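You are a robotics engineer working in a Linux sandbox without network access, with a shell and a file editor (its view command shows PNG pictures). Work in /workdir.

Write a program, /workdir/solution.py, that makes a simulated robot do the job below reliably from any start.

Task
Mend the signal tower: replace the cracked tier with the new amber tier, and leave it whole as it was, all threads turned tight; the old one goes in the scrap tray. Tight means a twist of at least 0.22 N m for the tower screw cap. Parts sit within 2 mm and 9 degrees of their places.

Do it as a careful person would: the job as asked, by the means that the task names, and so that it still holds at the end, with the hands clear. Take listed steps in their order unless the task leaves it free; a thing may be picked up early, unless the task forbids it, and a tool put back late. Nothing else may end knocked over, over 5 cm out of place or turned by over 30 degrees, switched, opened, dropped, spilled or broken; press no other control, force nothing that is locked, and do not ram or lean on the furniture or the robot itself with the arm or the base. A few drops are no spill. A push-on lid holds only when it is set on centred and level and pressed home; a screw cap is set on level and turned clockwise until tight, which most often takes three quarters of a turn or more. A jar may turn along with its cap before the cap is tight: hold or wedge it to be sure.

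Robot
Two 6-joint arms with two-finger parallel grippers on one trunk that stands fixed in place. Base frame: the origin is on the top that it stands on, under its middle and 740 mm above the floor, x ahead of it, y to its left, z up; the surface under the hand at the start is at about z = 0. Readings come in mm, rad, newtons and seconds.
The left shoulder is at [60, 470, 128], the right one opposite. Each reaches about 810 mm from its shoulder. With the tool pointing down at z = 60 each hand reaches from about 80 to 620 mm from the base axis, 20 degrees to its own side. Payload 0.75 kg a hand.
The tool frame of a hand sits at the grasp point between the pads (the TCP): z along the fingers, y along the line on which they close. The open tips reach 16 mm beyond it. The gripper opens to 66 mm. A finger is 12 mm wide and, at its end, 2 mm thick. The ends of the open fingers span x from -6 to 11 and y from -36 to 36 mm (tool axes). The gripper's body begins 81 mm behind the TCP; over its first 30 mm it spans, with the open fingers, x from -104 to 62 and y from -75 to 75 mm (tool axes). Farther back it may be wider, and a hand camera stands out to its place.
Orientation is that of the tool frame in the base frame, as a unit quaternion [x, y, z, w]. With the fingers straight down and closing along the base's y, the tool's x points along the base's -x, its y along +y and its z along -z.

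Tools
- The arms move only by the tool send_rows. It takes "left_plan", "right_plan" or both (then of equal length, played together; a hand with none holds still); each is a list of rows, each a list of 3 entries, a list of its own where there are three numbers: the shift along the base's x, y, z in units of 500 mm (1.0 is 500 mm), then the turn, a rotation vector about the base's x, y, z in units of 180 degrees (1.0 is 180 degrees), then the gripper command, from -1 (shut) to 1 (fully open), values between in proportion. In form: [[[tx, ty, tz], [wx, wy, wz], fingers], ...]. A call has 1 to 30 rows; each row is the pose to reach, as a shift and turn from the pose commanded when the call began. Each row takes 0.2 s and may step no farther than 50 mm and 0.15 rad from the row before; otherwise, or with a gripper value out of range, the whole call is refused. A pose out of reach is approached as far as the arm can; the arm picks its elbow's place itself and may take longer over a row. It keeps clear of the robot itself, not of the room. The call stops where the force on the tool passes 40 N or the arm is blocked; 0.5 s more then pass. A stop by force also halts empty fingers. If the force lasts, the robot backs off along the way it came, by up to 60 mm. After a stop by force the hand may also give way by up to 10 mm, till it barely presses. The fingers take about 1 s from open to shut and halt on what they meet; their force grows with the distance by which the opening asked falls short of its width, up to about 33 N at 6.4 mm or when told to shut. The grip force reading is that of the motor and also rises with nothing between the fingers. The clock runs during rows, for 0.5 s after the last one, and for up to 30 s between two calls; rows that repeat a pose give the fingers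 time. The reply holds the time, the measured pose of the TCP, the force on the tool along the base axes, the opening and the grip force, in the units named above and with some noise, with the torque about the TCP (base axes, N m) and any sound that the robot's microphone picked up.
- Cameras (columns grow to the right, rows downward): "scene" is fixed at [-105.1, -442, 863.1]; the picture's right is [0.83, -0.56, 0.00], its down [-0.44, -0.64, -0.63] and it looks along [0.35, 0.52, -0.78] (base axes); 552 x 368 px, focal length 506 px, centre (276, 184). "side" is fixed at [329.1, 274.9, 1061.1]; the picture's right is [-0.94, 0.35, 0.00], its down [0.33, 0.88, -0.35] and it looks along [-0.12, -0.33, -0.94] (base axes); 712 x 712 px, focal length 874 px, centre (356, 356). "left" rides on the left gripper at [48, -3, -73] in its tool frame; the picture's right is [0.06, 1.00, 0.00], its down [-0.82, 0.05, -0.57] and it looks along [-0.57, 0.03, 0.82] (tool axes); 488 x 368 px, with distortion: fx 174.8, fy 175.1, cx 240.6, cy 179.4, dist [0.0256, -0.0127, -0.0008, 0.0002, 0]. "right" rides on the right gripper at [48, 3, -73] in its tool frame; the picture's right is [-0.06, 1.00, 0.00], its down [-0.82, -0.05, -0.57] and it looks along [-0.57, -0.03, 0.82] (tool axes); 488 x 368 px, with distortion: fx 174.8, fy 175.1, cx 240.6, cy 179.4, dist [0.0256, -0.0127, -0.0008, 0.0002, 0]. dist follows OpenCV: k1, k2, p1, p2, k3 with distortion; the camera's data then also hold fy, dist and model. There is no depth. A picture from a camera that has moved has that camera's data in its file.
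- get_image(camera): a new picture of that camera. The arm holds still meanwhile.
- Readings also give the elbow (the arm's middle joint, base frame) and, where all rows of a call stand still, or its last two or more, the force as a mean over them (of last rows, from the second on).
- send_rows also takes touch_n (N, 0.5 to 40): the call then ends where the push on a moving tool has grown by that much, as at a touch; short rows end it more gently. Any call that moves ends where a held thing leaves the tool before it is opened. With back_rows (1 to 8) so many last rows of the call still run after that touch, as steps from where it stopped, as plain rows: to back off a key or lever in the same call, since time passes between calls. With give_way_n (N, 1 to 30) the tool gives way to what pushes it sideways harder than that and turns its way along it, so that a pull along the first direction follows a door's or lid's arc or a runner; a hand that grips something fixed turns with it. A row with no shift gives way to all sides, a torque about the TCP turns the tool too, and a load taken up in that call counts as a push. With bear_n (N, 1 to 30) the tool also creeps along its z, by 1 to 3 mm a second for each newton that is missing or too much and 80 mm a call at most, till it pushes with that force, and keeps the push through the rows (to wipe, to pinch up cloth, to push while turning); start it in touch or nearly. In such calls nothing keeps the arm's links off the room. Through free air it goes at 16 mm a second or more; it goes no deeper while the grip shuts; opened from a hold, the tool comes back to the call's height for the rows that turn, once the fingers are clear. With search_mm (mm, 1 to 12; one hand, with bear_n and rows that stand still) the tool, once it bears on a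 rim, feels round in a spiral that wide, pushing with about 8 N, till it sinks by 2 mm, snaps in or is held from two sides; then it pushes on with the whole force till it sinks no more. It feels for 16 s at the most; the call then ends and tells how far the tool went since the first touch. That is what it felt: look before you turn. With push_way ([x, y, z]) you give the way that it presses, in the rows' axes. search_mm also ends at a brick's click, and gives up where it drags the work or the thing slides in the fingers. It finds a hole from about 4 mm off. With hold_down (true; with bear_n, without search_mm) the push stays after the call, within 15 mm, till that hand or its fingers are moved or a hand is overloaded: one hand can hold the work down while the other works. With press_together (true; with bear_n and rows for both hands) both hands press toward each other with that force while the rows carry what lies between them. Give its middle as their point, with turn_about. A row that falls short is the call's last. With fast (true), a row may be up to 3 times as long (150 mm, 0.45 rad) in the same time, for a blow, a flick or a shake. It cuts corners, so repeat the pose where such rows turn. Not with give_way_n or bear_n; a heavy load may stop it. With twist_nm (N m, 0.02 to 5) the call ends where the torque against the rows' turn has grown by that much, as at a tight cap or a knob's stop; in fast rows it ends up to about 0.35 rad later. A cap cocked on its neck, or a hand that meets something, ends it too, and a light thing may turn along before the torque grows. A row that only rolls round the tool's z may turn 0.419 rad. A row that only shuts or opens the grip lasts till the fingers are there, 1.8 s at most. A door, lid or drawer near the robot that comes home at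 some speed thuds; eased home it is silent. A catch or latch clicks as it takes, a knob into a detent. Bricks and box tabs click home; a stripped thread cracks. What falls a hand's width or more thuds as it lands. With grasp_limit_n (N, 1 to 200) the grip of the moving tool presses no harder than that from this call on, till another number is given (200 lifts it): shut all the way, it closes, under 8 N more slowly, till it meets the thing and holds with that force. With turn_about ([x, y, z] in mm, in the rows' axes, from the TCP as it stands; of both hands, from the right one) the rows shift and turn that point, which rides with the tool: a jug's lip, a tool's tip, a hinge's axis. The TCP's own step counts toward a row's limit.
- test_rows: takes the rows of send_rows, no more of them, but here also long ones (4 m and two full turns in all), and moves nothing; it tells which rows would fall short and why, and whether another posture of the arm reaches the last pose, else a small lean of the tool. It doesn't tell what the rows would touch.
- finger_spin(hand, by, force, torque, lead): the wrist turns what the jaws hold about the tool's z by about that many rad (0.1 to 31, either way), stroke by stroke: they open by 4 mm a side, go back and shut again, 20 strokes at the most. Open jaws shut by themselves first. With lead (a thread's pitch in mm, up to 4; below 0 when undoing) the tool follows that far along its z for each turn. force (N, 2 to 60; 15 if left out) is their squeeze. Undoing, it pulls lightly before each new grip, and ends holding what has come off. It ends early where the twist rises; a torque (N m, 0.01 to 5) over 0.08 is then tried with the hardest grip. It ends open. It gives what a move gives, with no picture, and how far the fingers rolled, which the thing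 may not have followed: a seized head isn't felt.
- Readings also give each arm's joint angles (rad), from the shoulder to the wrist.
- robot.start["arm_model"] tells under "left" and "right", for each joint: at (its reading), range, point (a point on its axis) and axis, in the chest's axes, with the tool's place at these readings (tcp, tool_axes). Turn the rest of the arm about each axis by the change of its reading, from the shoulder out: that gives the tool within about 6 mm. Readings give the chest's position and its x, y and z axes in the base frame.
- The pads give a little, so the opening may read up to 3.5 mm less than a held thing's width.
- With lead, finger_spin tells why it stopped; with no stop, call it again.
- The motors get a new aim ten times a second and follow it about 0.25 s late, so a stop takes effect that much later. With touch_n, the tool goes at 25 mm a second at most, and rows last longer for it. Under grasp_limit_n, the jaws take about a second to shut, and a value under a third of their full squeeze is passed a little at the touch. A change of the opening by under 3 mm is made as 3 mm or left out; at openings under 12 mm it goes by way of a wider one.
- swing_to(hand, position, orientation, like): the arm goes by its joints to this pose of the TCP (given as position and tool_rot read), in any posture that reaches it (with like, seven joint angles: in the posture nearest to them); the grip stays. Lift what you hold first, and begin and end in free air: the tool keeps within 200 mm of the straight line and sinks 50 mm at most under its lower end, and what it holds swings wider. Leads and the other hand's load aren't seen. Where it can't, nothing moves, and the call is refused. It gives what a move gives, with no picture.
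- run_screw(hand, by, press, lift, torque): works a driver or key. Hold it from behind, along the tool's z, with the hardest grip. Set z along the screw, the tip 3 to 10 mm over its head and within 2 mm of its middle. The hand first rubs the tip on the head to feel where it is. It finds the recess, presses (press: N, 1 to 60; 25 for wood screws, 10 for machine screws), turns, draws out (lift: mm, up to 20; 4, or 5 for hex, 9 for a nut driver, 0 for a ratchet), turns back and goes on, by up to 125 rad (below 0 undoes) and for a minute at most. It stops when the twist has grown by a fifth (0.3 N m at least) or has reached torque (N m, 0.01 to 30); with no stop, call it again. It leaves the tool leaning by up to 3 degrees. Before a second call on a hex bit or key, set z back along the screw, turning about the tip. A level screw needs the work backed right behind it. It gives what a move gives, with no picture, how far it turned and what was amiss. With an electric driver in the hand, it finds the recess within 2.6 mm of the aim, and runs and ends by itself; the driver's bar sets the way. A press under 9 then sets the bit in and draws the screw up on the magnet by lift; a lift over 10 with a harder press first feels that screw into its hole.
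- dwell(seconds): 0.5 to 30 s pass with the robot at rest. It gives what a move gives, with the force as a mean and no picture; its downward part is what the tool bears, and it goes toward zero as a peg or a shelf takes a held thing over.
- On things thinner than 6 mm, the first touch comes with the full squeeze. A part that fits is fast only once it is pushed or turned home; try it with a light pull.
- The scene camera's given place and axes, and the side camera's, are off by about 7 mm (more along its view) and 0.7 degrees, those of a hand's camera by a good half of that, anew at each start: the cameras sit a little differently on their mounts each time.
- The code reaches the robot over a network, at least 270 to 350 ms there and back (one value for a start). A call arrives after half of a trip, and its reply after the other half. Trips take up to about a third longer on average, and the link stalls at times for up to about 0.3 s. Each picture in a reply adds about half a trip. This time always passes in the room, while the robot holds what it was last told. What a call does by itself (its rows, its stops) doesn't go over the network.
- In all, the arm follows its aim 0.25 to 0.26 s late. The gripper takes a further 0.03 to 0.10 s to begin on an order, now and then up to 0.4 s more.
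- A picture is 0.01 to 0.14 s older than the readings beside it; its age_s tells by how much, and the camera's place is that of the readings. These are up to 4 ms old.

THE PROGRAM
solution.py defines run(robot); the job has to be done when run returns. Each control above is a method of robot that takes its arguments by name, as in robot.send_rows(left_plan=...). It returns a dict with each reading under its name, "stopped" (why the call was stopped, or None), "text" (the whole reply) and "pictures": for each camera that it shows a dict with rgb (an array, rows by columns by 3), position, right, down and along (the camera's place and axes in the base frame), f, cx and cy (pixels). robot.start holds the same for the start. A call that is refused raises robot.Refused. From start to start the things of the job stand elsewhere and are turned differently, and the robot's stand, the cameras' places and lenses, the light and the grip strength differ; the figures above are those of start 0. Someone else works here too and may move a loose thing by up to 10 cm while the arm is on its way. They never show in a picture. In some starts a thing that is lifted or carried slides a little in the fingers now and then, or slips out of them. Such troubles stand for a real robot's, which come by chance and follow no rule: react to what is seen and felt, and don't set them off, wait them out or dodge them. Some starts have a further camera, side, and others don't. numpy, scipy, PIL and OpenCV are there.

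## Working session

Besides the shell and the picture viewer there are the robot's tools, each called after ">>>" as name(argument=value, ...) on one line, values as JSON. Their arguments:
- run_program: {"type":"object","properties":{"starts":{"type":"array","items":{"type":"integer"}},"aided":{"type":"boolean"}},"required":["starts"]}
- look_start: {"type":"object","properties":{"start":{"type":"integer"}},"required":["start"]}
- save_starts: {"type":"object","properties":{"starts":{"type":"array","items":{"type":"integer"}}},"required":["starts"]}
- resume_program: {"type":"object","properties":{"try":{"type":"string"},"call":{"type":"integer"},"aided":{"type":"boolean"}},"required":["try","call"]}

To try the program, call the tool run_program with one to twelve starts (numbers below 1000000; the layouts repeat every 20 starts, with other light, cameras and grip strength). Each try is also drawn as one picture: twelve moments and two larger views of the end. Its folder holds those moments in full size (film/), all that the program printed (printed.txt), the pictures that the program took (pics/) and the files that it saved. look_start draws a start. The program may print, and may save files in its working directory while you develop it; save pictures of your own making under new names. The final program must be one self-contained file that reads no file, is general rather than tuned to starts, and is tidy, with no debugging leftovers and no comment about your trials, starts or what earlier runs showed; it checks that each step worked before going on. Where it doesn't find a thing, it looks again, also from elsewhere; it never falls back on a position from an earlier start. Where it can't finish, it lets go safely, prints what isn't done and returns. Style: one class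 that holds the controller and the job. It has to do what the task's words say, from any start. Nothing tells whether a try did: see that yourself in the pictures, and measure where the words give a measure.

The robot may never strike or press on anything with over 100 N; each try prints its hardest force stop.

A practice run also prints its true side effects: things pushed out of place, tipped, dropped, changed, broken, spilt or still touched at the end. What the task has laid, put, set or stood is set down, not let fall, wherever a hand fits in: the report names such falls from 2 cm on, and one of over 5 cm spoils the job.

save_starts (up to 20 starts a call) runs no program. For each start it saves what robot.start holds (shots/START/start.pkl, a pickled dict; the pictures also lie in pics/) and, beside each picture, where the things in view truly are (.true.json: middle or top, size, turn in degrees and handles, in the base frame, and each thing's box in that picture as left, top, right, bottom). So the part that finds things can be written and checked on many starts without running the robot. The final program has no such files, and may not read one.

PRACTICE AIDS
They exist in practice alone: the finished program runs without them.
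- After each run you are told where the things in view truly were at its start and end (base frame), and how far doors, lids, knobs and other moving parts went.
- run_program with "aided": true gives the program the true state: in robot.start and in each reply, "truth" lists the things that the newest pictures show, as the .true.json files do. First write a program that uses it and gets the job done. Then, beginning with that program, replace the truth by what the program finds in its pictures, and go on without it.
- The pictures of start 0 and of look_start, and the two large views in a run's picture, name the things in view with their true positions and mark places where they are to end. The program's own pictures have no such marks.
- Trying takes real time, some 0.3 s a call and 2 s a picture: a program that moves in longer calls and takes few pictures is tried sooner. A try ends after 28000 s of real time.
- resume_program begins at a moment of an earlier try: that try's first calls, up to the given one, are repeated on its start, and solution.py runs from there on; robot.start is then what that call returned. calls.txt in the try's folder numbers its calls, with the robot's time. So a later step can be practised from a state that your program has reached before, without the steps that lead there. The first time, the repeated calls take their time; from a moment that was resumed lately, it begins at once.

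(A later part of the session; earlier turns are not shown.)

```bash
cd /workdir/dev; wc -l src/*.py; cat src/a_head.py src/b_kin.py
```

```text
  185 src/a_head.py
   99 src/b_kin.py
  185 src/c_motion.py
  332 src/d_cam.py
  177 src/e_find.py
  282 src/f_plan.py
  299 src/g_job.py
   18 src/z_collect.py
 1577 total
"""Mend the signal tower: swap its cracked tier for the new amber one.

Lengths are in mm and angles in rad. A pose is a 4 x 4 matrix in the base frame.
A part's own frame lies in the middle of its foot, with z up and x toward its key.
Its tip counts quarter turns: 0 where it stands, 1 where it lies and 2 where it is upside down.
"""
import itertools
from types import SimpleNamespace

import cv2
import numpy as np
from scipy.optimize import least_squares
from scipy.spatial.transform import Rotation

HANDS = ("left", "right")
JOINTS = [0, 1, 3, 4, 5, 6]
UP = np.array([0.0, 0.0, 1.0])
DEG = np.pi / 180

# The kit.
RADIUS = 26.5
CAP_TOP = 24.9
HOLE = 3.2
PITCH = 40
FIRST_SEAT = 42
ROD_TOP = 177
RECESS = 22.1
KEY_TOP = 45.35
BAND = (9.5, 39.4)
BASE = (9.3, 48)
THREAD_PITCH = 1
THREAD_TURNS = 3
TIGHT = 0.235
PLATE = (48.7, 55.5, 8)
LABEL = (32, 45.5, 26.6)
TRAY = (80, 60, 40)
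TRAY_FLOOR = 4
HEIGHT = {"green": 46, "cracked": 46, "amber": 46, "red": 46, "cap": 18}
LEVEL = {"green": 0, "cracked": 1, "amber": 1, "red": 2, "cap": 3}
COLOUR = {"green": "green", "cracked": "amber", "amber": "amber", "red": "red", "cap": "white"}

# The hand and its way of working.
FINGER = np.array([[9.33, 0.03, 16], [-0.93, -0.11, 16], [12.54, 11.16, -4], [-12.48, 3.14, -14]])
HAND_POINTS = np.array([[x, side * y, z] for side in (1, -1) for x, y, z in (
    (-3, 36, 18), (9, 36, 18), (-12, 47, -10), (12, 47, -10), (0, 61, -30), (-20, 75, -50), (20, 75, -50),
    (-30, 77, -81), (0, 77, -81), (30, 77, -81), (-30, 50, -81), (30, 50, -81), (-45, 30, -81), (-65, 30, -81),
    (-90, 35, -81), (-110, 25, -81), (-110, 8, -81), (-110, 25, -100), (-110, 25, -120), (-110, 25, -140),
    (45, 20, -58), (70, 20, -58), (70, 0, -58), (70, 20, -76), (70, 20, -95),
    (40, 40, -150), (-40, 40, -150), (40, 40, -210), (-40, 40, -210))], float)
GRASP_HEIGHT = {"cracked": 34, "amber": 34, "red": 34, "cap": 23}
YAWS = np.arange(24) * 15 * DEG
LEANS = np.array([0, 12, 24, 36]) * DEG
SLANTS = np.array([-45, -24, 0, 24, 45]) * DEG
TRAVEL_HEIGHT = 238
EASY_STRETCH = 0.96
MAX_STRETCH = 0.989
MAX_HEADING = 150 * DEG
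MAX_BEND = 122 * DEG

# Mixes of red, green and blue that rise where an edge is crossed into that colour.
CONTRAST = {
    "red": (1, -1, 0), "amber": (1, 0, -1), "green": (-1, 1, 0), "blue": (0, 0, 1),
    "white": (0.33, 0.33, 0.33), "dark": (-0.5, -0.5, 0), "black": (-0.33, -0.33, -0.33),
}
TABLE_COLOUR = np.array([145, 130, 108], np.float32)

# The map of the table.
CELL = 4
GRID = np.stack(np.meshgrid(np.arange(-160, 641, CELL), np.arange(-560, 561, CELL), [0.0],
                            indexing="ij"), -1)[:, :, 0]


def turn(vector):
    """The rotation matrix of a rotation vector."""
    return Rotation.from_rotvec(vector).as_matrix()


def frame(position=(0, 0, 0), rotation=np.eye(3)):
    pose = np.eye(4)
    pose[:3, :3], pose[:3, 3] = rotation, position
    return pose


def upright(position, yaw):
    return frame(position, turn(yaw * UP))


def pointing_down(position, yaw, lean=0.0):
    """A tool pose whose camera looks toward yaw and whose fingers lean that way."""
    return frame(position, turn(yaw * UP) @ turn([0, np.pi - lean, 0]))


def resting(name, place, yaw, tip=0):
    """The pose of a part that rests with its middle over place, tipped toward yaw."""
    rotation = turn(yaw * UP) @ turn([0, tip * np.pi / 2, 0])
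    height = RADIUS if tip == 1 else HEIGHT[name] / 2
    return frame(place + height * UP - HEIGHT[name] / 2 * rotation[:, 2], rotation)


def rest_of(name, pose):
    """The place, yaw and tip of a part that rests at pose, or nearly so."""
    tip = round(np.arccos(np.clip(pose[2, 2], -1, 1)) / (np.pi / 2))
    height = RADIUS if tip == 1 else HEIGHT[name] / 2
    yaw = bearing(pose[:3, 2]) if tip == 1 else bearing(pose[:3, 1]) - np.pi / 2
    return carry(pose, HEIGHT[name] / 2 * UP) - height * UP, yaw, tip


def moved(pose, shift, rotation=(0, 0, 0)):
    """The pose shifted, and turned about its own origin, along the base axes."""
    return frame(pose[:3, 3] + shift, turn(rotation) @ pose[:3, :3])


def at_height(pose, z):
    return moved(pose, (z - pose[2, 3]) * UP)


def gap(goal, pose):
    """The shift and the rotation vector that take pose to goal."""
    rotation = Rotation.from_matrix(goal[:3, :3] @ pose[:3, :3].T).as_rotvec()
    return np.r_[goal[:3, 3] - pose[:3, 3], rotation]


def carry(pose, points):
    return points @ pose[:3, :3].T + pose[:3, 3]


def unit(vectors):
    return vectors / (np.linalg.norm(vectors, axis=-1, keepdims=True) + 1e-12)


def swing(a, b):
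    """The shortest rotation vector from direction a to direction b."""
    axis = np.cross(unit(a), unit(b))
    return unit(axis) * np.arctan2(np.linalg.norm(axis), unit(a) @ unit(b))


def wrap(angle):
    return (angle + np.pi) % (2 * np.pi) - np.pi


def bearing(vectors):
    return np.arctan2(vectors[..., 1], vectors[..., 0])


def circle(radius, z, angles):
    angles = np.asarray(angles, float)
    return np.stack([radius * np.cos(angles), radius * np.sin(angles), z + 0 * angles], -1)


def ramp(values, low, high):
    return np.clip((values - low) / (high - low), 0, 1)


def arc_edge(radius, z, angles, outward, upward, contrast):
    """Edge points, a row each: place, tangent, the way into the colour and its contrast mix."""
    radial = circle(1, 0, angles)
    return np.c_[circle(radius, z, angles), np.cross(UP, radial), outward * radial + upward * UP,
                 np.tile(CONTRAST[contrast], (len(radial), 1))]


def line_edge(a, b, inward, count, contrast):
    a, b = np.array(a, float), np.array(b, float)
    share = (np.arange(count)[:, None] + 0.5) / count
    return np.c_[a + share * (b - a), np.tile(np.r_[unit(b - a), inward, CONTRAST[contrast]], (count, 1))]


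class TowerMender:
    """The controller of both arms, their eyes and the job."""

    def __init__(self, robot):
        self.robot = robot
        self.state = robot.start
        self.arms = {name: self.make_arm(name) for name in HANDS}
        self.fixed_cameras = {name: None for name in robot.start["pictures"] if name not in HANDS}
        self.gains = {}
        self.tower = None
        self.stack = ["green", "cracked", "red", "cap"]
        self.tray = None
        self.poses = {}
        self.views = []
        self.bare = None
        self.false_leads = []
        self.attempt = np.eye(4)
        self.failed_grasps = []

    # ------------------------------------------------------------------ kinematics

    def make_arm(self, name):
        model = self.state["arm_model"][name]
        chest = np.array(self.state["chest position"], float)
        points = np.array(model["point"])[JOINTS] + chest
        axes = unit(np.array(model["axis"])[JOINTS])
        twists = np.zeros((6, 4, 4))
        twists[:, :3, :3] = np.cross(np.eye(3), axes[:, None])
        twists[:, :3, 3] = np.cross(points, axes)
        rotation = Rotation.from_matrix(np.array(model["tool_axes"]).T).as_matrix()
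        home = frame(model["tcp"] + chest, rotation)
        shoulder, elbow, wrist = points[[1, 2, 4]]
        return SimpleNamespace(
            name=name, side=np.sign(shoulder[1]), at=np.array(model["at"])[JOINTS], home=home,
            points=points, axes=axes, twists=twists, shoulder=shoulder,
            upper_arm=np.linalg.norm(elbow - shoulder), forearm=np.linalg.norm(wrist - elbow),
            hand_length=np.linalg.norm(home[:3, 3] - wrist),
            errors=np.zeros(12), offsets=np.zeros(6), given_mount=None, rough_mount=None, mount=None, sightings=[],
            lag_rising=np.radians([-0.1, 0.1, 0.05, -0.1, -0.15, -0.3]),
            lag_falling=np.radians([0.12, 2.15, 0.7, 0.15, 0.25, 0.3]),
            command=None, parked=False, fingers=1.0, held=None, grip=None, rest=None, drag=0.0)

    @staticmethod
    def chain(arm, joints):
        """The motions of the base and of each link, away from the model's posture."""
        angles = (joints - arm.at)[:, None, None]
        steps = np.eye(4) + np.sin(angles) * arm.twists + (1 - np.cos(angles)) * arm.twists @ arm.twists
        return np.array(list(itertools.accumulate(steps, np.matmul)))

    def forward(self, arm, joints):
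        return self.chain(arm, joints)[-1] @ arm.home

    def jacobian(self, arm, joints):
        links = self.chain(arm, joints)
        axes = np.einsum("jab,jb->ja", links[:, :3, :3], arm.axes)
        points = np.einsum("jab,jb->ja", links[:, :3, :3], arm.points) + links[:, :3, 3]
        return np.c_[np.cross(axes, (links[-1] @ arm.home)[:3, 3] - points), axes].T

    def inverse(self, arm, pose, joints):
        """The joint angles near the given ones that put the tool at pose."""
        scale = np.array([1, 1, 1, 200, 200, 200])
        for _ in range(40):
            jacobian = self.jacobian(arm, joints) * scale[:, None]
            error = gap(pose, self.forward(arm, joints)) * scale
            step = np.linalg.solve(jacobian.T @ jacobian + 25 * np.eye(6), jacobian.T @ error)
            joints = joints + step / max(1, np.abs(step).max() / 0.3)
            if np.abs(step).max() < 1e-5:
                break
        return joints

    def reading(self, arm, what):
        return np.array(self.state[f"{arm.name}_{what}"], float)

    def read_pose(self, arm):
        return frame(self.reading(arm, "position"), Rotation.from_quat(self.reading(arm, "tool_rot")).as_matrix())

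    def joints(self, arm, pose=None):
        """The joint readings that go with a pose as the motors read it."""
        pose = self.read_pose(arm) if pose is None else pose
        return self.inverse(arm, pose, self.reading(arm, "joint angles")[JOINTS])

    def tool(self, arm):
        """Where the tool truly is."""
        return self.forward(arm, self.joints(arm) + arm.offsets)

    @staticmethod
    def wrist(arm, poses):
        """The wrist's place, seen from the shoulder."""
        return poses[..., :3, 3] - arm.hand_length * poses[..., :3, 2] - arm.shoulder

    def stretch(self, arm, poses):
        return np.linalg.norm(self.wrist(arm, poses), axis=-1) / (arm.upper_arm + arm.forearm)

    def forearm_way(self, arm, poses):
        """The direction from the elbow to the wrist."""
        wrist = self.wrist(arm, poses)
        way, distance = unit(wrist), np.linalg.norm(wrist, axis=-1, keepdims=True)
        cosine = np.clip((distance ** 2 + arm.forearm ** 2 - arm.upper_arm ** 2) / (2 * distance * arm.forearm), -1, 1)
        return cosine * way - np.sqrt(1 - cosine ** 2) * unit(UP - way * way[..., 2:])

    def bend(self, arm, poses):
        """The angle between the forearm and the fingers."""
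        return np.arccos(np.clip(np.sum(self.forearm_way(arm, poses) * poses[..., :3, 2], -1), -1, 1))

    def heading(self, arm, poses):
        """How far the hand is rolled from the middle of its range, anticlockwise from above."""
        x, y, _ = np.moveaxis(np.einsum("...a,...ab->...b", self.forearm_way(arm, poses), poses[..., :3, :3]), -1, 0)
        return np.arctan2(-y, -x)

    def within_reach(self, arm, pose, limit=MAX_STRETCH):
        """The pose, leaned about the TCP as far as the arm needs to reach it."""
        axis = unit(np.cross(pose[:3, 3] - arm.shoulder, UP))
        for _ in range(320):
            if self.stretch(arm, pose) <= limit and self.bend(arm, pose) <= MAX_BEND:
                return pose
            pose = moved(pose, 0, axis * 0.25 * DEG)
        raise RuntimeError(f"a place is beyond the reach of the {arm.name} arm")
```

```bash
cd /workdir/dev; cat src/c_motion.py src/d_cam.py
```

```text
    # ------------------------------------------------------------------ motion

    def send(self, arm, poses, **options):
        """Play poses, given as the motors read them. Tells why the robot stopped, if it did."""
        self.views = []
        for first in range(0, len(poses), 30):
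            batch = poses[first:first + 30]
            steps = [gap(pose, arm.command) for pose in batch]
            rows = [[(step[:3] / 500).tolist(), (step[3:] / np.pi).tolist(), arm.fingers] for step in steps]
            self.state = self.robot.send_rows(**{f"{arm.name}_plan": rows}, **options)
            arm.command, reply = batch[-1], self.state["text"]
            stopped = self.state["stopped"] or ("a pose is out of reach" if "out of reach" in reply else None)
            if stopped or "search_mm" in options:
                lag = (arm.lag_rising + arm.lag_falling) / 2
                arm.command = self.read_pose(arm)
                self.anchor(arm, self.forward(arm, self.joints(arm) - lag))
                return stopped
        return None

    def anchor(self, arm, pose):
        """Go by the joints to a pose, which makes the commanded pose known again."""
        like = np.zeros(7)
        like[JOINTS] = self.joints(arm)
        self.state = self.robot.swing_to(
            hand=arm.name, position=pose[:3, 3].tolist(), like=like.tolist(),
            orientation=Rotation.from_matrix(pose[:3, :3]).as_quat().tolist())
        arm.command = pose

    def lag(self, arm):
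        return self.joints(arm) - self.joints(arm, arm.command)

    def line(self, arm, start, goal, stride):
        """Poses along a straight line, rolling the way that the wrist's range allows."""
        shift = goal[:3, 3] - start[:3, 3]
        tilt = swing(start[:3, 2], goal[:3, 2])
        roll = bearing(((turn(tilt) @ start[:3, :3]).T @ goal[:3, :3])[:, 0])
        yaws = [self.heading(arm, pose) + bearing(self.wrist(arm, pose)) for pose in (start, goal)]
        roll += 2 * np.pi * np.round((yaws[0] - yaws[1] - roll) / (2 * np.pi))
        count = int(max(np.linalg.norm(shift) / stride, np.hypot(np.linalg.norm(tilt), roll) / 0.1)) + 1
        return [self.within_reach(arm, moved(start @ upright((0, 0, 0), roll * t), shift * t, tilt * t))
                for t in np.arange(1, count + 1) / count]

    def commands(self, arm, poses):
        """Commands for true poses, each joint ahead by the lag that friction gives it; and its last run."""
        joints, run, commands = self.joints(arm), np.zeros(6), []
        lag = np.clip(self.lag(arm), arm.lag_rising - 0.7 * DEG, arm.lag_falling + 0.7 * DEG)
        for pose in poses:
            step = self.inverse(arm, pose, joints + arm.offsets) - arm.offsets - joints
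            run = np.where(step * run > 0, run + step, step)
            lag = np.where(step > 0, np.maximum(lag - 8 * step, np.minimum(arm.lag_rising, lag)),
                           np.minimum(lag - 8 * step, np.maximum(arm.lag_falling, lag)))
            joints = joints + step
            commands.append(self.forward(arm, joints - lag))
        return commands, run

    def play(self, arm, commands, rests=1):
        """Play commands and rest at the last. A stop, or the loss of the held part, is an error."""
        stopped = self.send(arm, self.spaced(arm, commands) + commands[-1:] * rests)
        if arm.held and (self.reading(arm, "grip_width") < 44 or "left the tool" in (stopped or "")):
            lost, arm.held = arm.held, None
            self.poses[lost] = upright(self.tool(arm)[:3, 3] * [1, 1, 0], 0)
            raise RuntimeError(f"the {lost} part slipped out of the fingers")
        if stopped:
            raise RuntimeError(f"the {arm.name} arm was stopped: {stopped}")

    @staticmethod
    def spaced(arm, commands):
        """The commands, with rows put in where a step would be too long for the robot."""
        rows = []
        for before, after in zip([arm.command] + commands, commands):
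            step = gap(after, before)
            count = int(max(np.linalg.norm(step[:3]) / 45, np.linalg.norm(step[3:]) / 0.14)) + 1
            rows += [moved(before, step[:3] * i / count, step[3:] * i / count) for i in range(1, count + 1)]
        return rows

    def move(self, arm, goal, stride=25, free=True):
        """Go straight to a pose. A move through free air also teaches the joints' lag."""
        for _ in range(3):
            poses = self.line(arm, self.tool(arm), goal, stride)
            commands, run = self.commands(arm, poses)
            stretched = self.stretch(arm, poses[-1]) > EASY_STRETCH + 0.001
            self.play(arm, commands, 5 if stretched else 1)
            if np.linalg.norm(gap(poses[-1], self.tool(arm))[:3]) < 12:
                break
        else:
            raise RuntimeError(f"the {arm.name} arm fell short of its aim")
        if free and not stretched:
            lag, limit = self.lag(arm), 0.3 * DEG
            arm.lag_rising += (run > 0.02) * np.clip(0.5 * (lag - arm.lag_rising), -limit, limit)
            arm.lag_falling += (run < -0.02) * np.clip(0.5 * (lag - arm.lag_falling), -limit, limit)

    def aloft(self, arm, pose):
        """The pose at the height for travelling, leaned so that the arm need not stretch."""
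        return self.within_reach(arm, at_height(pose, max(pose[2, 3], TRAVEL_HEIGHT)), EASY_STRETCH)

    def rise(self, arm):
        """Go up to the height for travelling; straight at first, where the held part is on the rod."""
        if arm.held:
            part = self.tool(arm) @ arm.grip
            if np.linalg.norm(part[:2, 3] - self.tower[:2, 3]) < 15 and part[2, 3] < ROD_TOP:
                self.move(arm, self.holding(arm, at_height(part, ROD_TOP + 6)), 8, free=False)
        if self.tool(arm)[2, 3] < TRAVEL_HEIGHT - 8:
            self.move(arm, self.aloft(arm, self.tool(arm)))

    def travel(self, arm, goal):
        """Go up, across above everything, and down to a pose."""
        for other in self.arms.values():
            if other is not arm and not other.parked:
                self.park(other)
        arm.parked = False
        self.rise(arm)
        above = self.aloft(arm, goal)
        self.move(arm, above)
        if not np.allclose(above, goal):
            self.move(arm, goal)

    def park(self, arm):
        """Stand aside, looking at the tower."""
        place = np.array([230, arm.side * 340, 330])
        aim = np.array([230, 0, 0]) if self.tower is None else self.tower[:3, 3]
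        pose = pointing_down(place, bearing(aim - place), 22 * DEG)
        if arm.command is not None:
            self.rise(arm)
            self.move(arm, pose)
        self.anchor(arm, self.forward(arm, self.inverse(arm, pose, self.joints(arm)) - arm.offsets))
        arm.parked = True

    def push(self, arm):
        return self.reading(arm, "contact_force")[2]

    def feel(self, arm, goal, force=6):
        """Go up or down to a pose in short steps, till something resists. Tells how far is left."""
        here = self.tool(arm)
        way = np.sign(goal[2, 3] - here[2, 3])
        poses = self.line(arm, here, goal, 2)
        drag = arm.drag if way < 0 else 6
        for pose, command in zip(poses, self.commands(arm, poses)[0]):
            self.play(arm, [command], 5 if self.stretch(arm, pose) > EASY_STRETCH else 2)
            behind, resistance = way * (pose[2, 3] - self.tool(arm)[2, 3]), -way * self.push(arm) - drag
            if behind > 6 or (behind > 0.5 and resistance > force) or resistance > 2 * force:
                break
        return way * (goal[2, 3] - self.tool(arm)[2, 3])

    def settle(self, arm, goal, tolerance=(0.5, 0.5, 1.2, 0.009, 0.009, 0.015)):
        """Home in on a pose by the few joints whose smallest sure steps help most."""
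        goal, tolerance = self.within_reach(arm, goal), np.array(tolerance)
        least = np.radians([0.15, 0.3, 0.25, 0.25, 0.25, 0.3])
        scatter = np.radians([0.05, 0.1, 0.08, 0.08, 0.08, 0.15])
        stretched = self.stretch(arm, goal) > EASY_STRETCH
        rising, falling = (lag.copy() if stretched else lag for lag in (arm.lag_rising, arm.lag_falling))
        miss = gap(goal, self.tool(arm))
        if np.linalg.norm(miss[:3]) > 5 or np.linalg.norm(miss[3:]) > 0.04:
            self.move(arm, goal)
        for _ in range(8):
            joints, error = self.joints(arm), gap(goal, self.tool(arm)) / tolerance
            jacobian = self.jacobian(arm, joints + arm.offsets) / tolerance[:, None]
            best, step = error @ error, None
            if best < 2:
                return
            for used in np.array(list(itertools.product([True, False], repeat=6))[:-1]):
                wanted = np.zeros(6)
                wanted[used] = np.linalg.lstsq(jacobian[:, used], error, rcond=None)[0]
                trial = np.sign(wanted) * np.maximum(np.abs(wanted), least)
                cost = np.sum((error - jacobian @ trial) ** 2) + np.sum((jacobian * scatter)[:, used] ** 2)
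                if cost < best:
                    best, step = cost, trial
            if step is None:
                return
            lag = np.select([step > 0, step < 0], [rising, falling], (rising + falling) / 2)
            self.play(arm, [self.forward(arm, joints + step - lag)], 5 if stretched else 1)
            made, nudge = self.joints(arm) - joints, least if stretched else least / 2
            change = np.where(np.abs(made) < least / 4, -np.sign(step) * nudge, 0.3 * (made - step))
            rising += (step > 0) * np.clip(change, -least, least)
            falling += (step < 0) * np.clip(change, -least, least)

    def grip(self, arm, fingers):
        arm.fingers = fingers
        self.send(arm, [arm.command] * 2)

    def roll(self, arm, angle, sink=0.0, **options):
        """Turn a hand that points down about its own axis, anticlockwise from above."""
        count = int(abs(angle) / (8 * DEG)) + 1
        return self.send(arm, [arm.command @ upright(sink * t * UP, -angle * t)
                               for t in np.arange(1, count + 1) / count], **options)

    # ------------------------------------------------------------------ cameras

    def look(self, camera, picture=None):
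        """A view: the picture, balanced on the table's colour, with the camera's best known pose."""
        if picture is None:
            picture = self.robot.get_image(camera=camera)["pictures"][camera]
        axes = Rotation.from_matrix(np.array([picture[key] for key in ("right", "down", "along")]).T)
        view = SimpleNamespace(
            camera=camera, pose=frame(picture["position"], axes.as_matrix()),
            image=cv2.GaussianBlur(picture["rgb"].astype(np.float32), (0, 0), 0.6),
            open=np.ones(picture["rgb"].shape[:2], np.float32),
            focal=np.array([picture["f"], picture.get("fy", picture["f"])]),
            centre=np.array([picture["cx"], picture["cy"]]) - 0.5,
            distortion=picture.get("dist", np.zeros(5)), maps={})
        if camera in HANDS:
            self.mount_view(self.arms[camera], view)
        elif self.fixed_cameras[camera] is not None:
            view.pose = self.fixed_cameras[camera]
        if camera not in self.gains:
            self.gains[camera] = TABLE_COLOUR / self.table_colour(view)
        view.image *= self.gains[camera]
        if camera in HANDS and self.arms[camera].held:
            self.check_held(self.arms[camera], view)
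        return view

    def mount_view(self, arm, view):
        """Place a hand's view by the calibrated arm, and blank its fingers."""
        width = self.reading(arm, "grip_width")
        fingers = [(FINGER + [0, width / 2, 0]) * [1, side, 1] for side in (1, -1)]
        if arm.given_mount is None:
            arm.given_mount = np.linalg.inv(self.read_pose(arm)) @ view.pose
        view.joints = self.joints(arm, view.pose @ np.linalg.inv(arm.given_mount))
        if arm.mount is None:
            arm.mount = arm.rough_mount = self.find_mount(arm, view, fingers)
        view.pose = arm.mount
        for near, far, near_root, far_root in fingers:
            outline = self.project(view, np.array([near, far, near_root, far_root]))
            rays = outline[:2] + 600 * unit(outline[2:] - outline[:2])
            self.blank(view, np.r_[outline[:2], rays, [[rays[0, 0], rays[1, 1]]]])
        view.pose = self.forward(arm, view.joints + arm.offsets) @ arm.mount

    def find_mount(self, arm, view, fingers):
        """Where the camera truly sits on the hand, told by the fingertips in its picture."""
        edges = []
        for corners in fingers:
            for a, b, start, end in ((0, 1, 0.2, 0.8), (0, 2, 0.1, 1), (1, 3, 0.1, 1)):
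                a, b = corners[a], corners[b]
                edges.append(line_edge(a + start * (b - a), a + end * (b - a),
                                       unit(corners.mean(0) - (a + b) / 2), 9, "black"))
        edges = np.vstack(edges)
        view.pose = arm.given_mount
        shifts = np.mgrid[-12:13, -12:13, -21:22:1.5].reshape(3, -1).T @ view.pose[:3, :3].T
        fit = self.register(view, lambda eye: edges, np.eye(4), [20, 20, 20, 1e-5, 1e-5, 1e-5], shifts, (3, 2))
        return np.linalg.inv(fit.pose) @ view.pose if fit.quality > 0.5 else view.pose

    def table_colour(self, view):
        ground = GRID[(np.abs(GRID[..., 0] - 200) < 200) & (np.abs(GRID[..., 1]) < 400)]
        pixels = self.project(view, ground)
        colours = self.sample(view.image, pixels)[self.sample(view.open, pixels) > 0.99]
        brightness = colours.sum(1)
        low, high = np.percentile(brightness, [45, 85])
        return np.median(colours[(brightness >= low) & (brightness <= high)], axis=0)

    @staticmethod
    def project(view, points):
        local = (points - view.pose[:3, 3]) @ view.pose[:3, :3]
        depth = np.maximum(local[..., 2], 1e-3)
        x, y = local[..., 0] / depth, local[..., 1] / depth
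        r2 = np.minimum(x * x + y * y, 4)
        k1, k2, p1, p2, k3 = view.distortion
        radial = 1 + r2 * (k1 + r2 * (k2 + r2 * k3))
        bent = np.stack([x * radial + 2 * p1 * x * y + p2 * (r2 + 2 * x * x),
                         y * radial + 2 * p2 * x * y + p1 * (r2 + 2 * y * y)], -1)
        return np.clip(bent * view.focal + view.centre, -2000, 2000)

    @staticmethod
    def sample(image, pixels):
        """The image's values at pixels of any shape; zero outside it."""
        flat = pixels.reshape(-1, 2).astype(np.float32)
        padded = np.resize(flat, (len(flat) // 1024 + 1, 1024, 2))
        values = cv2.remap(image, padded, None, cv2.INTER_LINEAR).reshape(-1, *image.shape[2:])
        return values[:len(flat)].reshape(pixels.shape[:-1] + image.shape[2:])

    @staticmethod
    def blank(view, pixels):
        """Leave what lies within these pixels out of account."""
        hull = cv2.convexHull(np.round(pixels).astype(np.int32))
        cv2.fillConvexPoly(view.open, hull, 0)
        cv2.polylines(view.open, [hull], True, 0, 7)

    # ------------------------------------------------------------------ fitting edges

    def edge_pixels(self, view, pose, edges):
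        """Where edges lie in the picture, with their tangents and their normals into the colour."""
        pixels, ahead, inside = (self.project(view, carry(pose, edges[:, :3] + 0.2 * step))
                                 for step in (0, edges[:, 3:6], edges[:, 6:9]))
        tangents = unit(ahead - pixels)
        normals = tangents[:, ::-1] * [-1, 1]
        return pixels, tangents, normals * np.sign(np.sum((inside - pixels) * normals, 1, keepdims=True))

    def edge_scores(self, view, pose, edges, shifts):
        """How well the edges lie on the picture's, for each shift of the pose."""
        smooth = cv2.GaussianBlur(view.image, (0, 0), 1.2)
        normals = self.edge_pixels(view, pose, edges)[2]
        pixels = self.project(view, carry(pose, edges[:, :3]) + shifts[:, None])
        rise = self.sample(smooth, pixels + normals) - self.sample(smooth, pixels - normals)
        rise = np.clip(np.sum(rise * edges[:, 9:], -1), -4, 14) * (self.sample(view.open, pixels) > 0.99)
        return rise.mean(1)

    def find_edges(self, view, pose, edges, reach):
        """For each edge point: the step found within reach pixels, its normal and its weight."""
        pixels, tangents, normals = self.edge_pixels(view, pose, edges)
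        across = np.arange(-reach - 1, reach + 1.01, 0.25)
        strips = (pixels[:, None, None] + normals[:, None, None] * across[:, None, None]
                  + tangents[:, None, None] * np.array([[-1], [0], [1]]))
        profile = np.einsum("nslc,nc->ns", self.sample(view.image, strips), edges[:, 9:]) / 3
        rise, across = profile[:, 8:] - profile[:, :-8], across[4:-4]
        peaks = (rise[:, 2:-2] >= rise[:, 1:-3]) & (rise[:, 2:-2] >= rise[:, 3:-1])
        merit = rise[:, 2:-2] * peaks * np.exp(-0.5 * (across[2:-2] / reach) ** 2)
        index, rows = np.argmax(merit, 1) + 2, np.arange(len(edges))
        before, peak, after = (rise[rows, index + k] for k in (-2, 0, 2))
        fraction = np.clip(0.5 * (before - after) / np.minimum(before - 2 * peak + after, -1e-6), -1, 1)
        found = pixels + normals * (across[index] + 0.5 * fraction)[:, None]
        seen = self.sample(view.open, strips).min((1, 2)) > 0.99
        return found, normals, seen * (merit.max(1) > 6) * np.minimum(1, peak / 20), seen

    def register(self, view, outline, guess, spread, shifts, reaches=(5, 3, 2, 2)):
        """Fit the pose of a thing whose outline(eye) gives its edges as seen from eye.

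        spread tells how far the guess may be off along and about the base axes.
        The fit starts from the likeliest of the shifts, and from others if that one ends badly.
        """
        def edges_at(pose):
            return outline(carry(np.linalg.inv(pose), view.pose[:3, 3]))

        def misses(step, edges, found, normals, weights):
            pixels = self.project(view, carry(moved(guess, step[:3], step[3:]), edges[:, :3]))
            return np.r_[np.sum((pixels - found) * normals, 1) * weights, 0.6 * step / spread]

        def refine(step):
            for reach in reaches:
                pose = moved(guess, step[:3], step[3:])
                edges = edges_at(pose)
                found, normals, weights, seen = self.find_edges(view, pose, edges, reach)
                result = least_squares(misses, step, args=(edges, found, normals, weights), x_scale="jac",
                                       loss=self.forgiving_loss, f_scale=reach / 4, max_nfev=25)
                step = result.x
            good = (weights > 0) & (np.abs(result.fun[:-6]) < 0.8 * weights)
            return SimpleNamespace(
                pose=moved(guess, step[:3], step[3:]), quality=good.sum() / max(seen.sum(), 0.3 * len(seen)),
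                covariance=0.6 ** 2 * np.linalg.inv(result.jac.T @ result.jac))

        scores, fits = self.edge_scores(view, guess, edges_at(guess), shifts), []
        while len(fits) < 3 and not any(fit.quality > 0.7 for fit in fits):
            shift = shifts[np.argmax(scores)]
            scores[np.linalg.norm(shifts - shift, axis=1) < 3.5] = -np.inf
            fits.append(refine(np.r_[shift, 0, 0, 0]))
        return max(fits, key=lambda fit: fit.quality)

    @staticmethod
    def forgiving_loss(squares):
        """Cauchy's loss for the edges, and plain squares for the six terms of the prior."""
        loss = np.array([np.log1p(squares), 1 / (1 + squares), np.zeros(len(squares))])
        loss[0, -6:], loss[1, -6:] = squares[-6:], 1
        return loss

    @staticmethod
    def facing(eye):
        """The bearing of eye from a part's axis, and half the arc of the side that it sees."""
        return bearing(eye), np.arccos(min(1, (RADIUS + 0.5) / np.hypot(eye[0], eye[1])))

    def cap_edges(self, eye, foot=0):
        """The cap's outline: the far edge of an end that faces the eye, else its near edge."""
        middle, half = self.facing(eye)
        near = middle + half * np.linspace(-0.85, 0.85, 17)
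        far = middle + np.pi + (np.pi - half - 0.1) * np.linspace(-1, 1, 49)
        edges = []
        for radius, z, inward in ((RADIUS, foot, 1), (CAP_TOP, foot + HEIGHT["cap"], -1)):
            if inward * (z - eye[2]) > 0:
                edges.append(arc_edge(radius, z, far, -1, 0, "blue"))
            elif half > 0.3:
                edges.append(arc_edge(RADIUS, z, near, 0, inward, "blue"))
        if abs(eye[2] - foot) < 0.7 * np.hypot(eye[0], eye[1]):
            for radial in circle(1, 0, [middle - half, middle + half]):
                flank = RADIUS * radial + foot * UP
                edges.append(line_edge(flank + 2 * UP, flank + 14 * UP, -radial, 4, "blue"))
        return edges

    def band_edges(self, name, eye, foot=0):
        """The edges of a tier's coloured band."""
        middle, half = self.facing(eye)
        if half < 0.3:
            return []
        near, colour = middle + half * np.linspace(-0.85, 0.85, 17), COLOUR[name]
        edges = [arc_edge(RADIUS, foot + BAND[0], near, 0, 1, colour),
                 arc_edge(RADIUS, foot + BAND[1], near, 0, -1, colour)]
        for radial in circle(1, 0, [middle - half, middle + half]):
            flank = (RADIUS + 0.5) * radial + foot * UP
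            edges.append(line_edge(flank + 13 * UP, flank + 37 * UP, -radial, 5, colour))
        return edges

    def end_edges(self, name, eye, foot=0):
        """The far edge of the end of a tier that faces the eye; at its top, the recess's near edge too."""
        middle, half = self.facing(eye)
        far, top = middle + np.pi + (np.pi - half - 0.1) * np.linspace(-1, 1, 25), foot + HEIGHT[name]
        if eye[2] > top:
            return [arc_edge(RECESS, top, middle + np.linspace(-1.2, 1.2, 21), 1, 0, "white"),
                    arc_edge(RADIUS, top, far, -1, 0, "dark")]
        return [arc_edge(RADIUS, foot + HEIGHT[name] - PITCH, far, -1, 0, "dark")] if half < 0.8 else []

    def part_outline(self, name):
        """The edges of a part seen from close by, where a tier's top also shows its hole and all its rim."""
        def outline(eye):
            if name == "cap":
                return np.vstack(self.cap_edges(eye))
            edges = self.band_edges(name, eye)
            if eye[2] > HEIGHT[name] + 0.25 * np.hypot(eye[0], eye[1]):
                edges += self.end_edges(name, eye)
                edges.append(arc_edge(RECESS, HEIGHT[name], bearing(-eye) + np.linspace(-1, 1, 13), 1, 0, "white"))
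                if name not in self.stack:
                    edges.append(arc_edge(HOLE, BAND[1], YAWS[::2], -1, 0, COLOUR[name]))
            elif eye[2] < 0:
                edges += self.end_edges(name, eye)
            return np.vstack(edges)
        return outline

    def tower_outline(self, eye):
        """The edges of the plate, its label, the white base and the stack."""
        x, y, z = PLATE
        inner, outer, half_length = LABEL
        plate = [line_edge((inner, -24, z), (inner, 24, z), (1, 0, 0), 10, "white"),
                 line_edge((outer, -24, z), (outer, 24, z), (-1, 0, 0), 10, "white")]
        for side in (1, -1):
            low_x, low_y = z * (side * eye[0] < x), z * (side * eye[1] < y)
            plate += [line_edge((side * x, -46, low_x), (side * x, 46, low_x), (-side, 0, 0), 16, "dark"),
                      line_edge((-39, side * y, low_y), (39, side * y, low_y), (0, -side, 0), 14, "dark"),
                      line_edge((inner + 2, side * half_length, z), (outer - 2, side * half_length, z),
                                (0, -side, 0), 3, "white")]
        plate = np.vstack(plate)
        sight = plate[:, None, :3] + np.linspace(0, 1, 200)[:, None] * (eye - plate[:, None, :3])
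        behind = (np.hypot(sight[..., 0], sight[..., 1]) < RADIUS + 3) & (sight[..., 2] < self.stack_top() + 2)
        edges = [plate[~behind.any(1)]]
        middle, half = self.facing(eye)
        if half > 0.3:
            angles = middle + half * np.linspace(-0.85, 0.85, 17)
            edges += [arc_edge(RADIUS, z, angles, 0, way, "white") for z, way in zip(BASE, (1, -1))]
        for name in self.stack:
            if name != "cap":
                edges += self.band_edges(name, eye, self.seat(name))
        top, foot = self.stack[-1], self.seat(self.stack[-1])
        return np.vstack(edges + (self.cap_edges(eye, foot) if top == "cap" else self.end_edges(top, eye, foot)))

    @staticmethod
    def seat(name):
        """The height of a part's foot on the rod. A tier's foot reaches into the tier below."""
        return FIRST_SEAT + PITCH * LEVEL[name] + (HEIGHT["green"] - PITCH if name == "cap" else 0)

    def stack_top(self):
        return self.seat(self.stack[-1]) + HEIGHT[self.stack[-1]]

    def key_yaw(self, view, pose):
        """How far a tier's brass key lies from the x axis of pose; None where no key shows."""
        angles = np.arange(360) * DEG
        pixels = self.project(view, carry(pose, np.array([circle(r, KEY_TOP, angles) for r in (15, 17, 19)])))
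        red, yellow, light = (self.sample(tint, pixels) for tint in self.tints(view))
        brass = (ramp(yellow, 0, 0.5) * np.exp(light)).mean(0)
        window = np.arange(-14, 15)
        sums = brass[(np.arange(360)[:, None] + window[7:-7]) % 360].mean(1)
        if sums.max() < 0.08:
            return None
        around = np.argmax(sums) + window
        return np.average(around, weights=ramp(brass[around % 360] / sums.max(), 0.2, 0.7)) * DEG

    def looks_right(self, view, name, pose):
        """Whether a part fitted at pose has its colour, and shows the camera the end that it should.

        A tier's top has a black recess and a key, and the cap's foot has a hole.
        """
        eye = carry(np.linalg.inv(pose), view.pose[:3, 3]) - HEIGHT[name] / 2 * UP
        middle, half = self.facing(eye)
        band = self.project(view, carry(pose @ upright((0, 0, 0), middle), self.band(0)))
        if name != "cap" and half > 0.9 and self.sample(self.colour_map(view, COLOUR[name]), band).mean() < 0.3:
            return False
        if abs(eye[2]) - HEIGHT[name] / 2 < 0.25 * np.hypot(eye[0], eye[1]):
            return True
        radii = np.arange(8) if name == "cap" else np.arange(8, 14)
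        points = np.array([circle(radius, HEIGHT[name] * (eye[2] > 0), YAWS) for radius in radii])
        light = self.sample(self.tints(view)[2], self.project(view, carry(pose, points)))
        if name == "cap":
            return (np.median(light) - light.min() < 0.5) == (eye[2] > 0)
        if eye[2] > 0:
            return np.median(light) < -1.1 or self.key_yaw(view, pose) is not None
        return np.median(light) > -1.1

    def fit_loose(self, view, name):
        """Fit a part near its noted place, whether it stands, is upside down or lies."""
        place, yaw, _ = rest_of(name, self.poses[name])
        outline, fits = self.part_outline(name), []
        shifts = np.mgrid[-21:22:1.5, -21:22:1.5, -4:5:4].reshape(3, -1).T

        def promise(turned):
            pose = resting(name, place, yaw + turned, 1)
            edges = outline(carry(np.linalg.inv(pose), view.pose[:3, 3]))
            return self.edge_scores(view, pose, edges, shifts[1::3]).max()

        for tip, about in ((0, 0), (2, 0), (1, 0), (1, np.pi)):
            turned = max(about + np.arange(-90, 90, 10) * DEG, key=promise) if tip == 1 else 0
            spread = [15, 15, 2.5, 0.7 * DEG, 0.7 * DEG, 10 * DEG if tip == 1 else 1e-4]
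            fits.append(self.register(view, outline, resting(name, place, yaw + turned, tip), spread, shifts))
            if not self.looks_right(view, name, fits[-1].pose):
                fits[-1].quality /= 2
            if fits[-1].quality > 0.75:
                break
        return max(fits, key=lambda fit: fit.quality)

    def check_held(self, arm, view):
        """Measure how a part that is held from above sits in the fingers; blank any held part in the view."""
        name, camera, unblanked = arm.held, view.pose, view.open
        view.pose, view.open, view.grip_seen = arm.mount, np.ones_like(view.open), False
        eye = carry(np.linalg.inv(arm.grip), arm.mount[:3, 3]) - HEIGHT[name] * UP
        if arm.rest is None:
            shifts = np.mgrid[-8:9, -2:3, -8:15].reshape(3, -1).T * 1.0
            spread = [3, 1.5, 4, 0.7 * DEG, 3 * DEG, 0.7 * DEG]
            fit = self.register(view, self.part_outline(name), arm.grip, spread, shifts)
            key = 0 if name == "cap" or unit(eye)[2] < np.cos(56 * DEG) else self.key_yaw(view, fit.pose)
            view.grip_seen = fit.quality > 0.52 and key is not None
            if view.grip_seen:
                arm.grip = fit.pose @ upright((0, 0, 0), key)
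        view.open, hull = unblanked, np.vstack([circle(RADIUS + 1, z, YAWS) for z in (0, HEIGHT[name])])
        self.blank(view, self.project(view, carry(arm.grip, hull)))
        view.pose = camera
```

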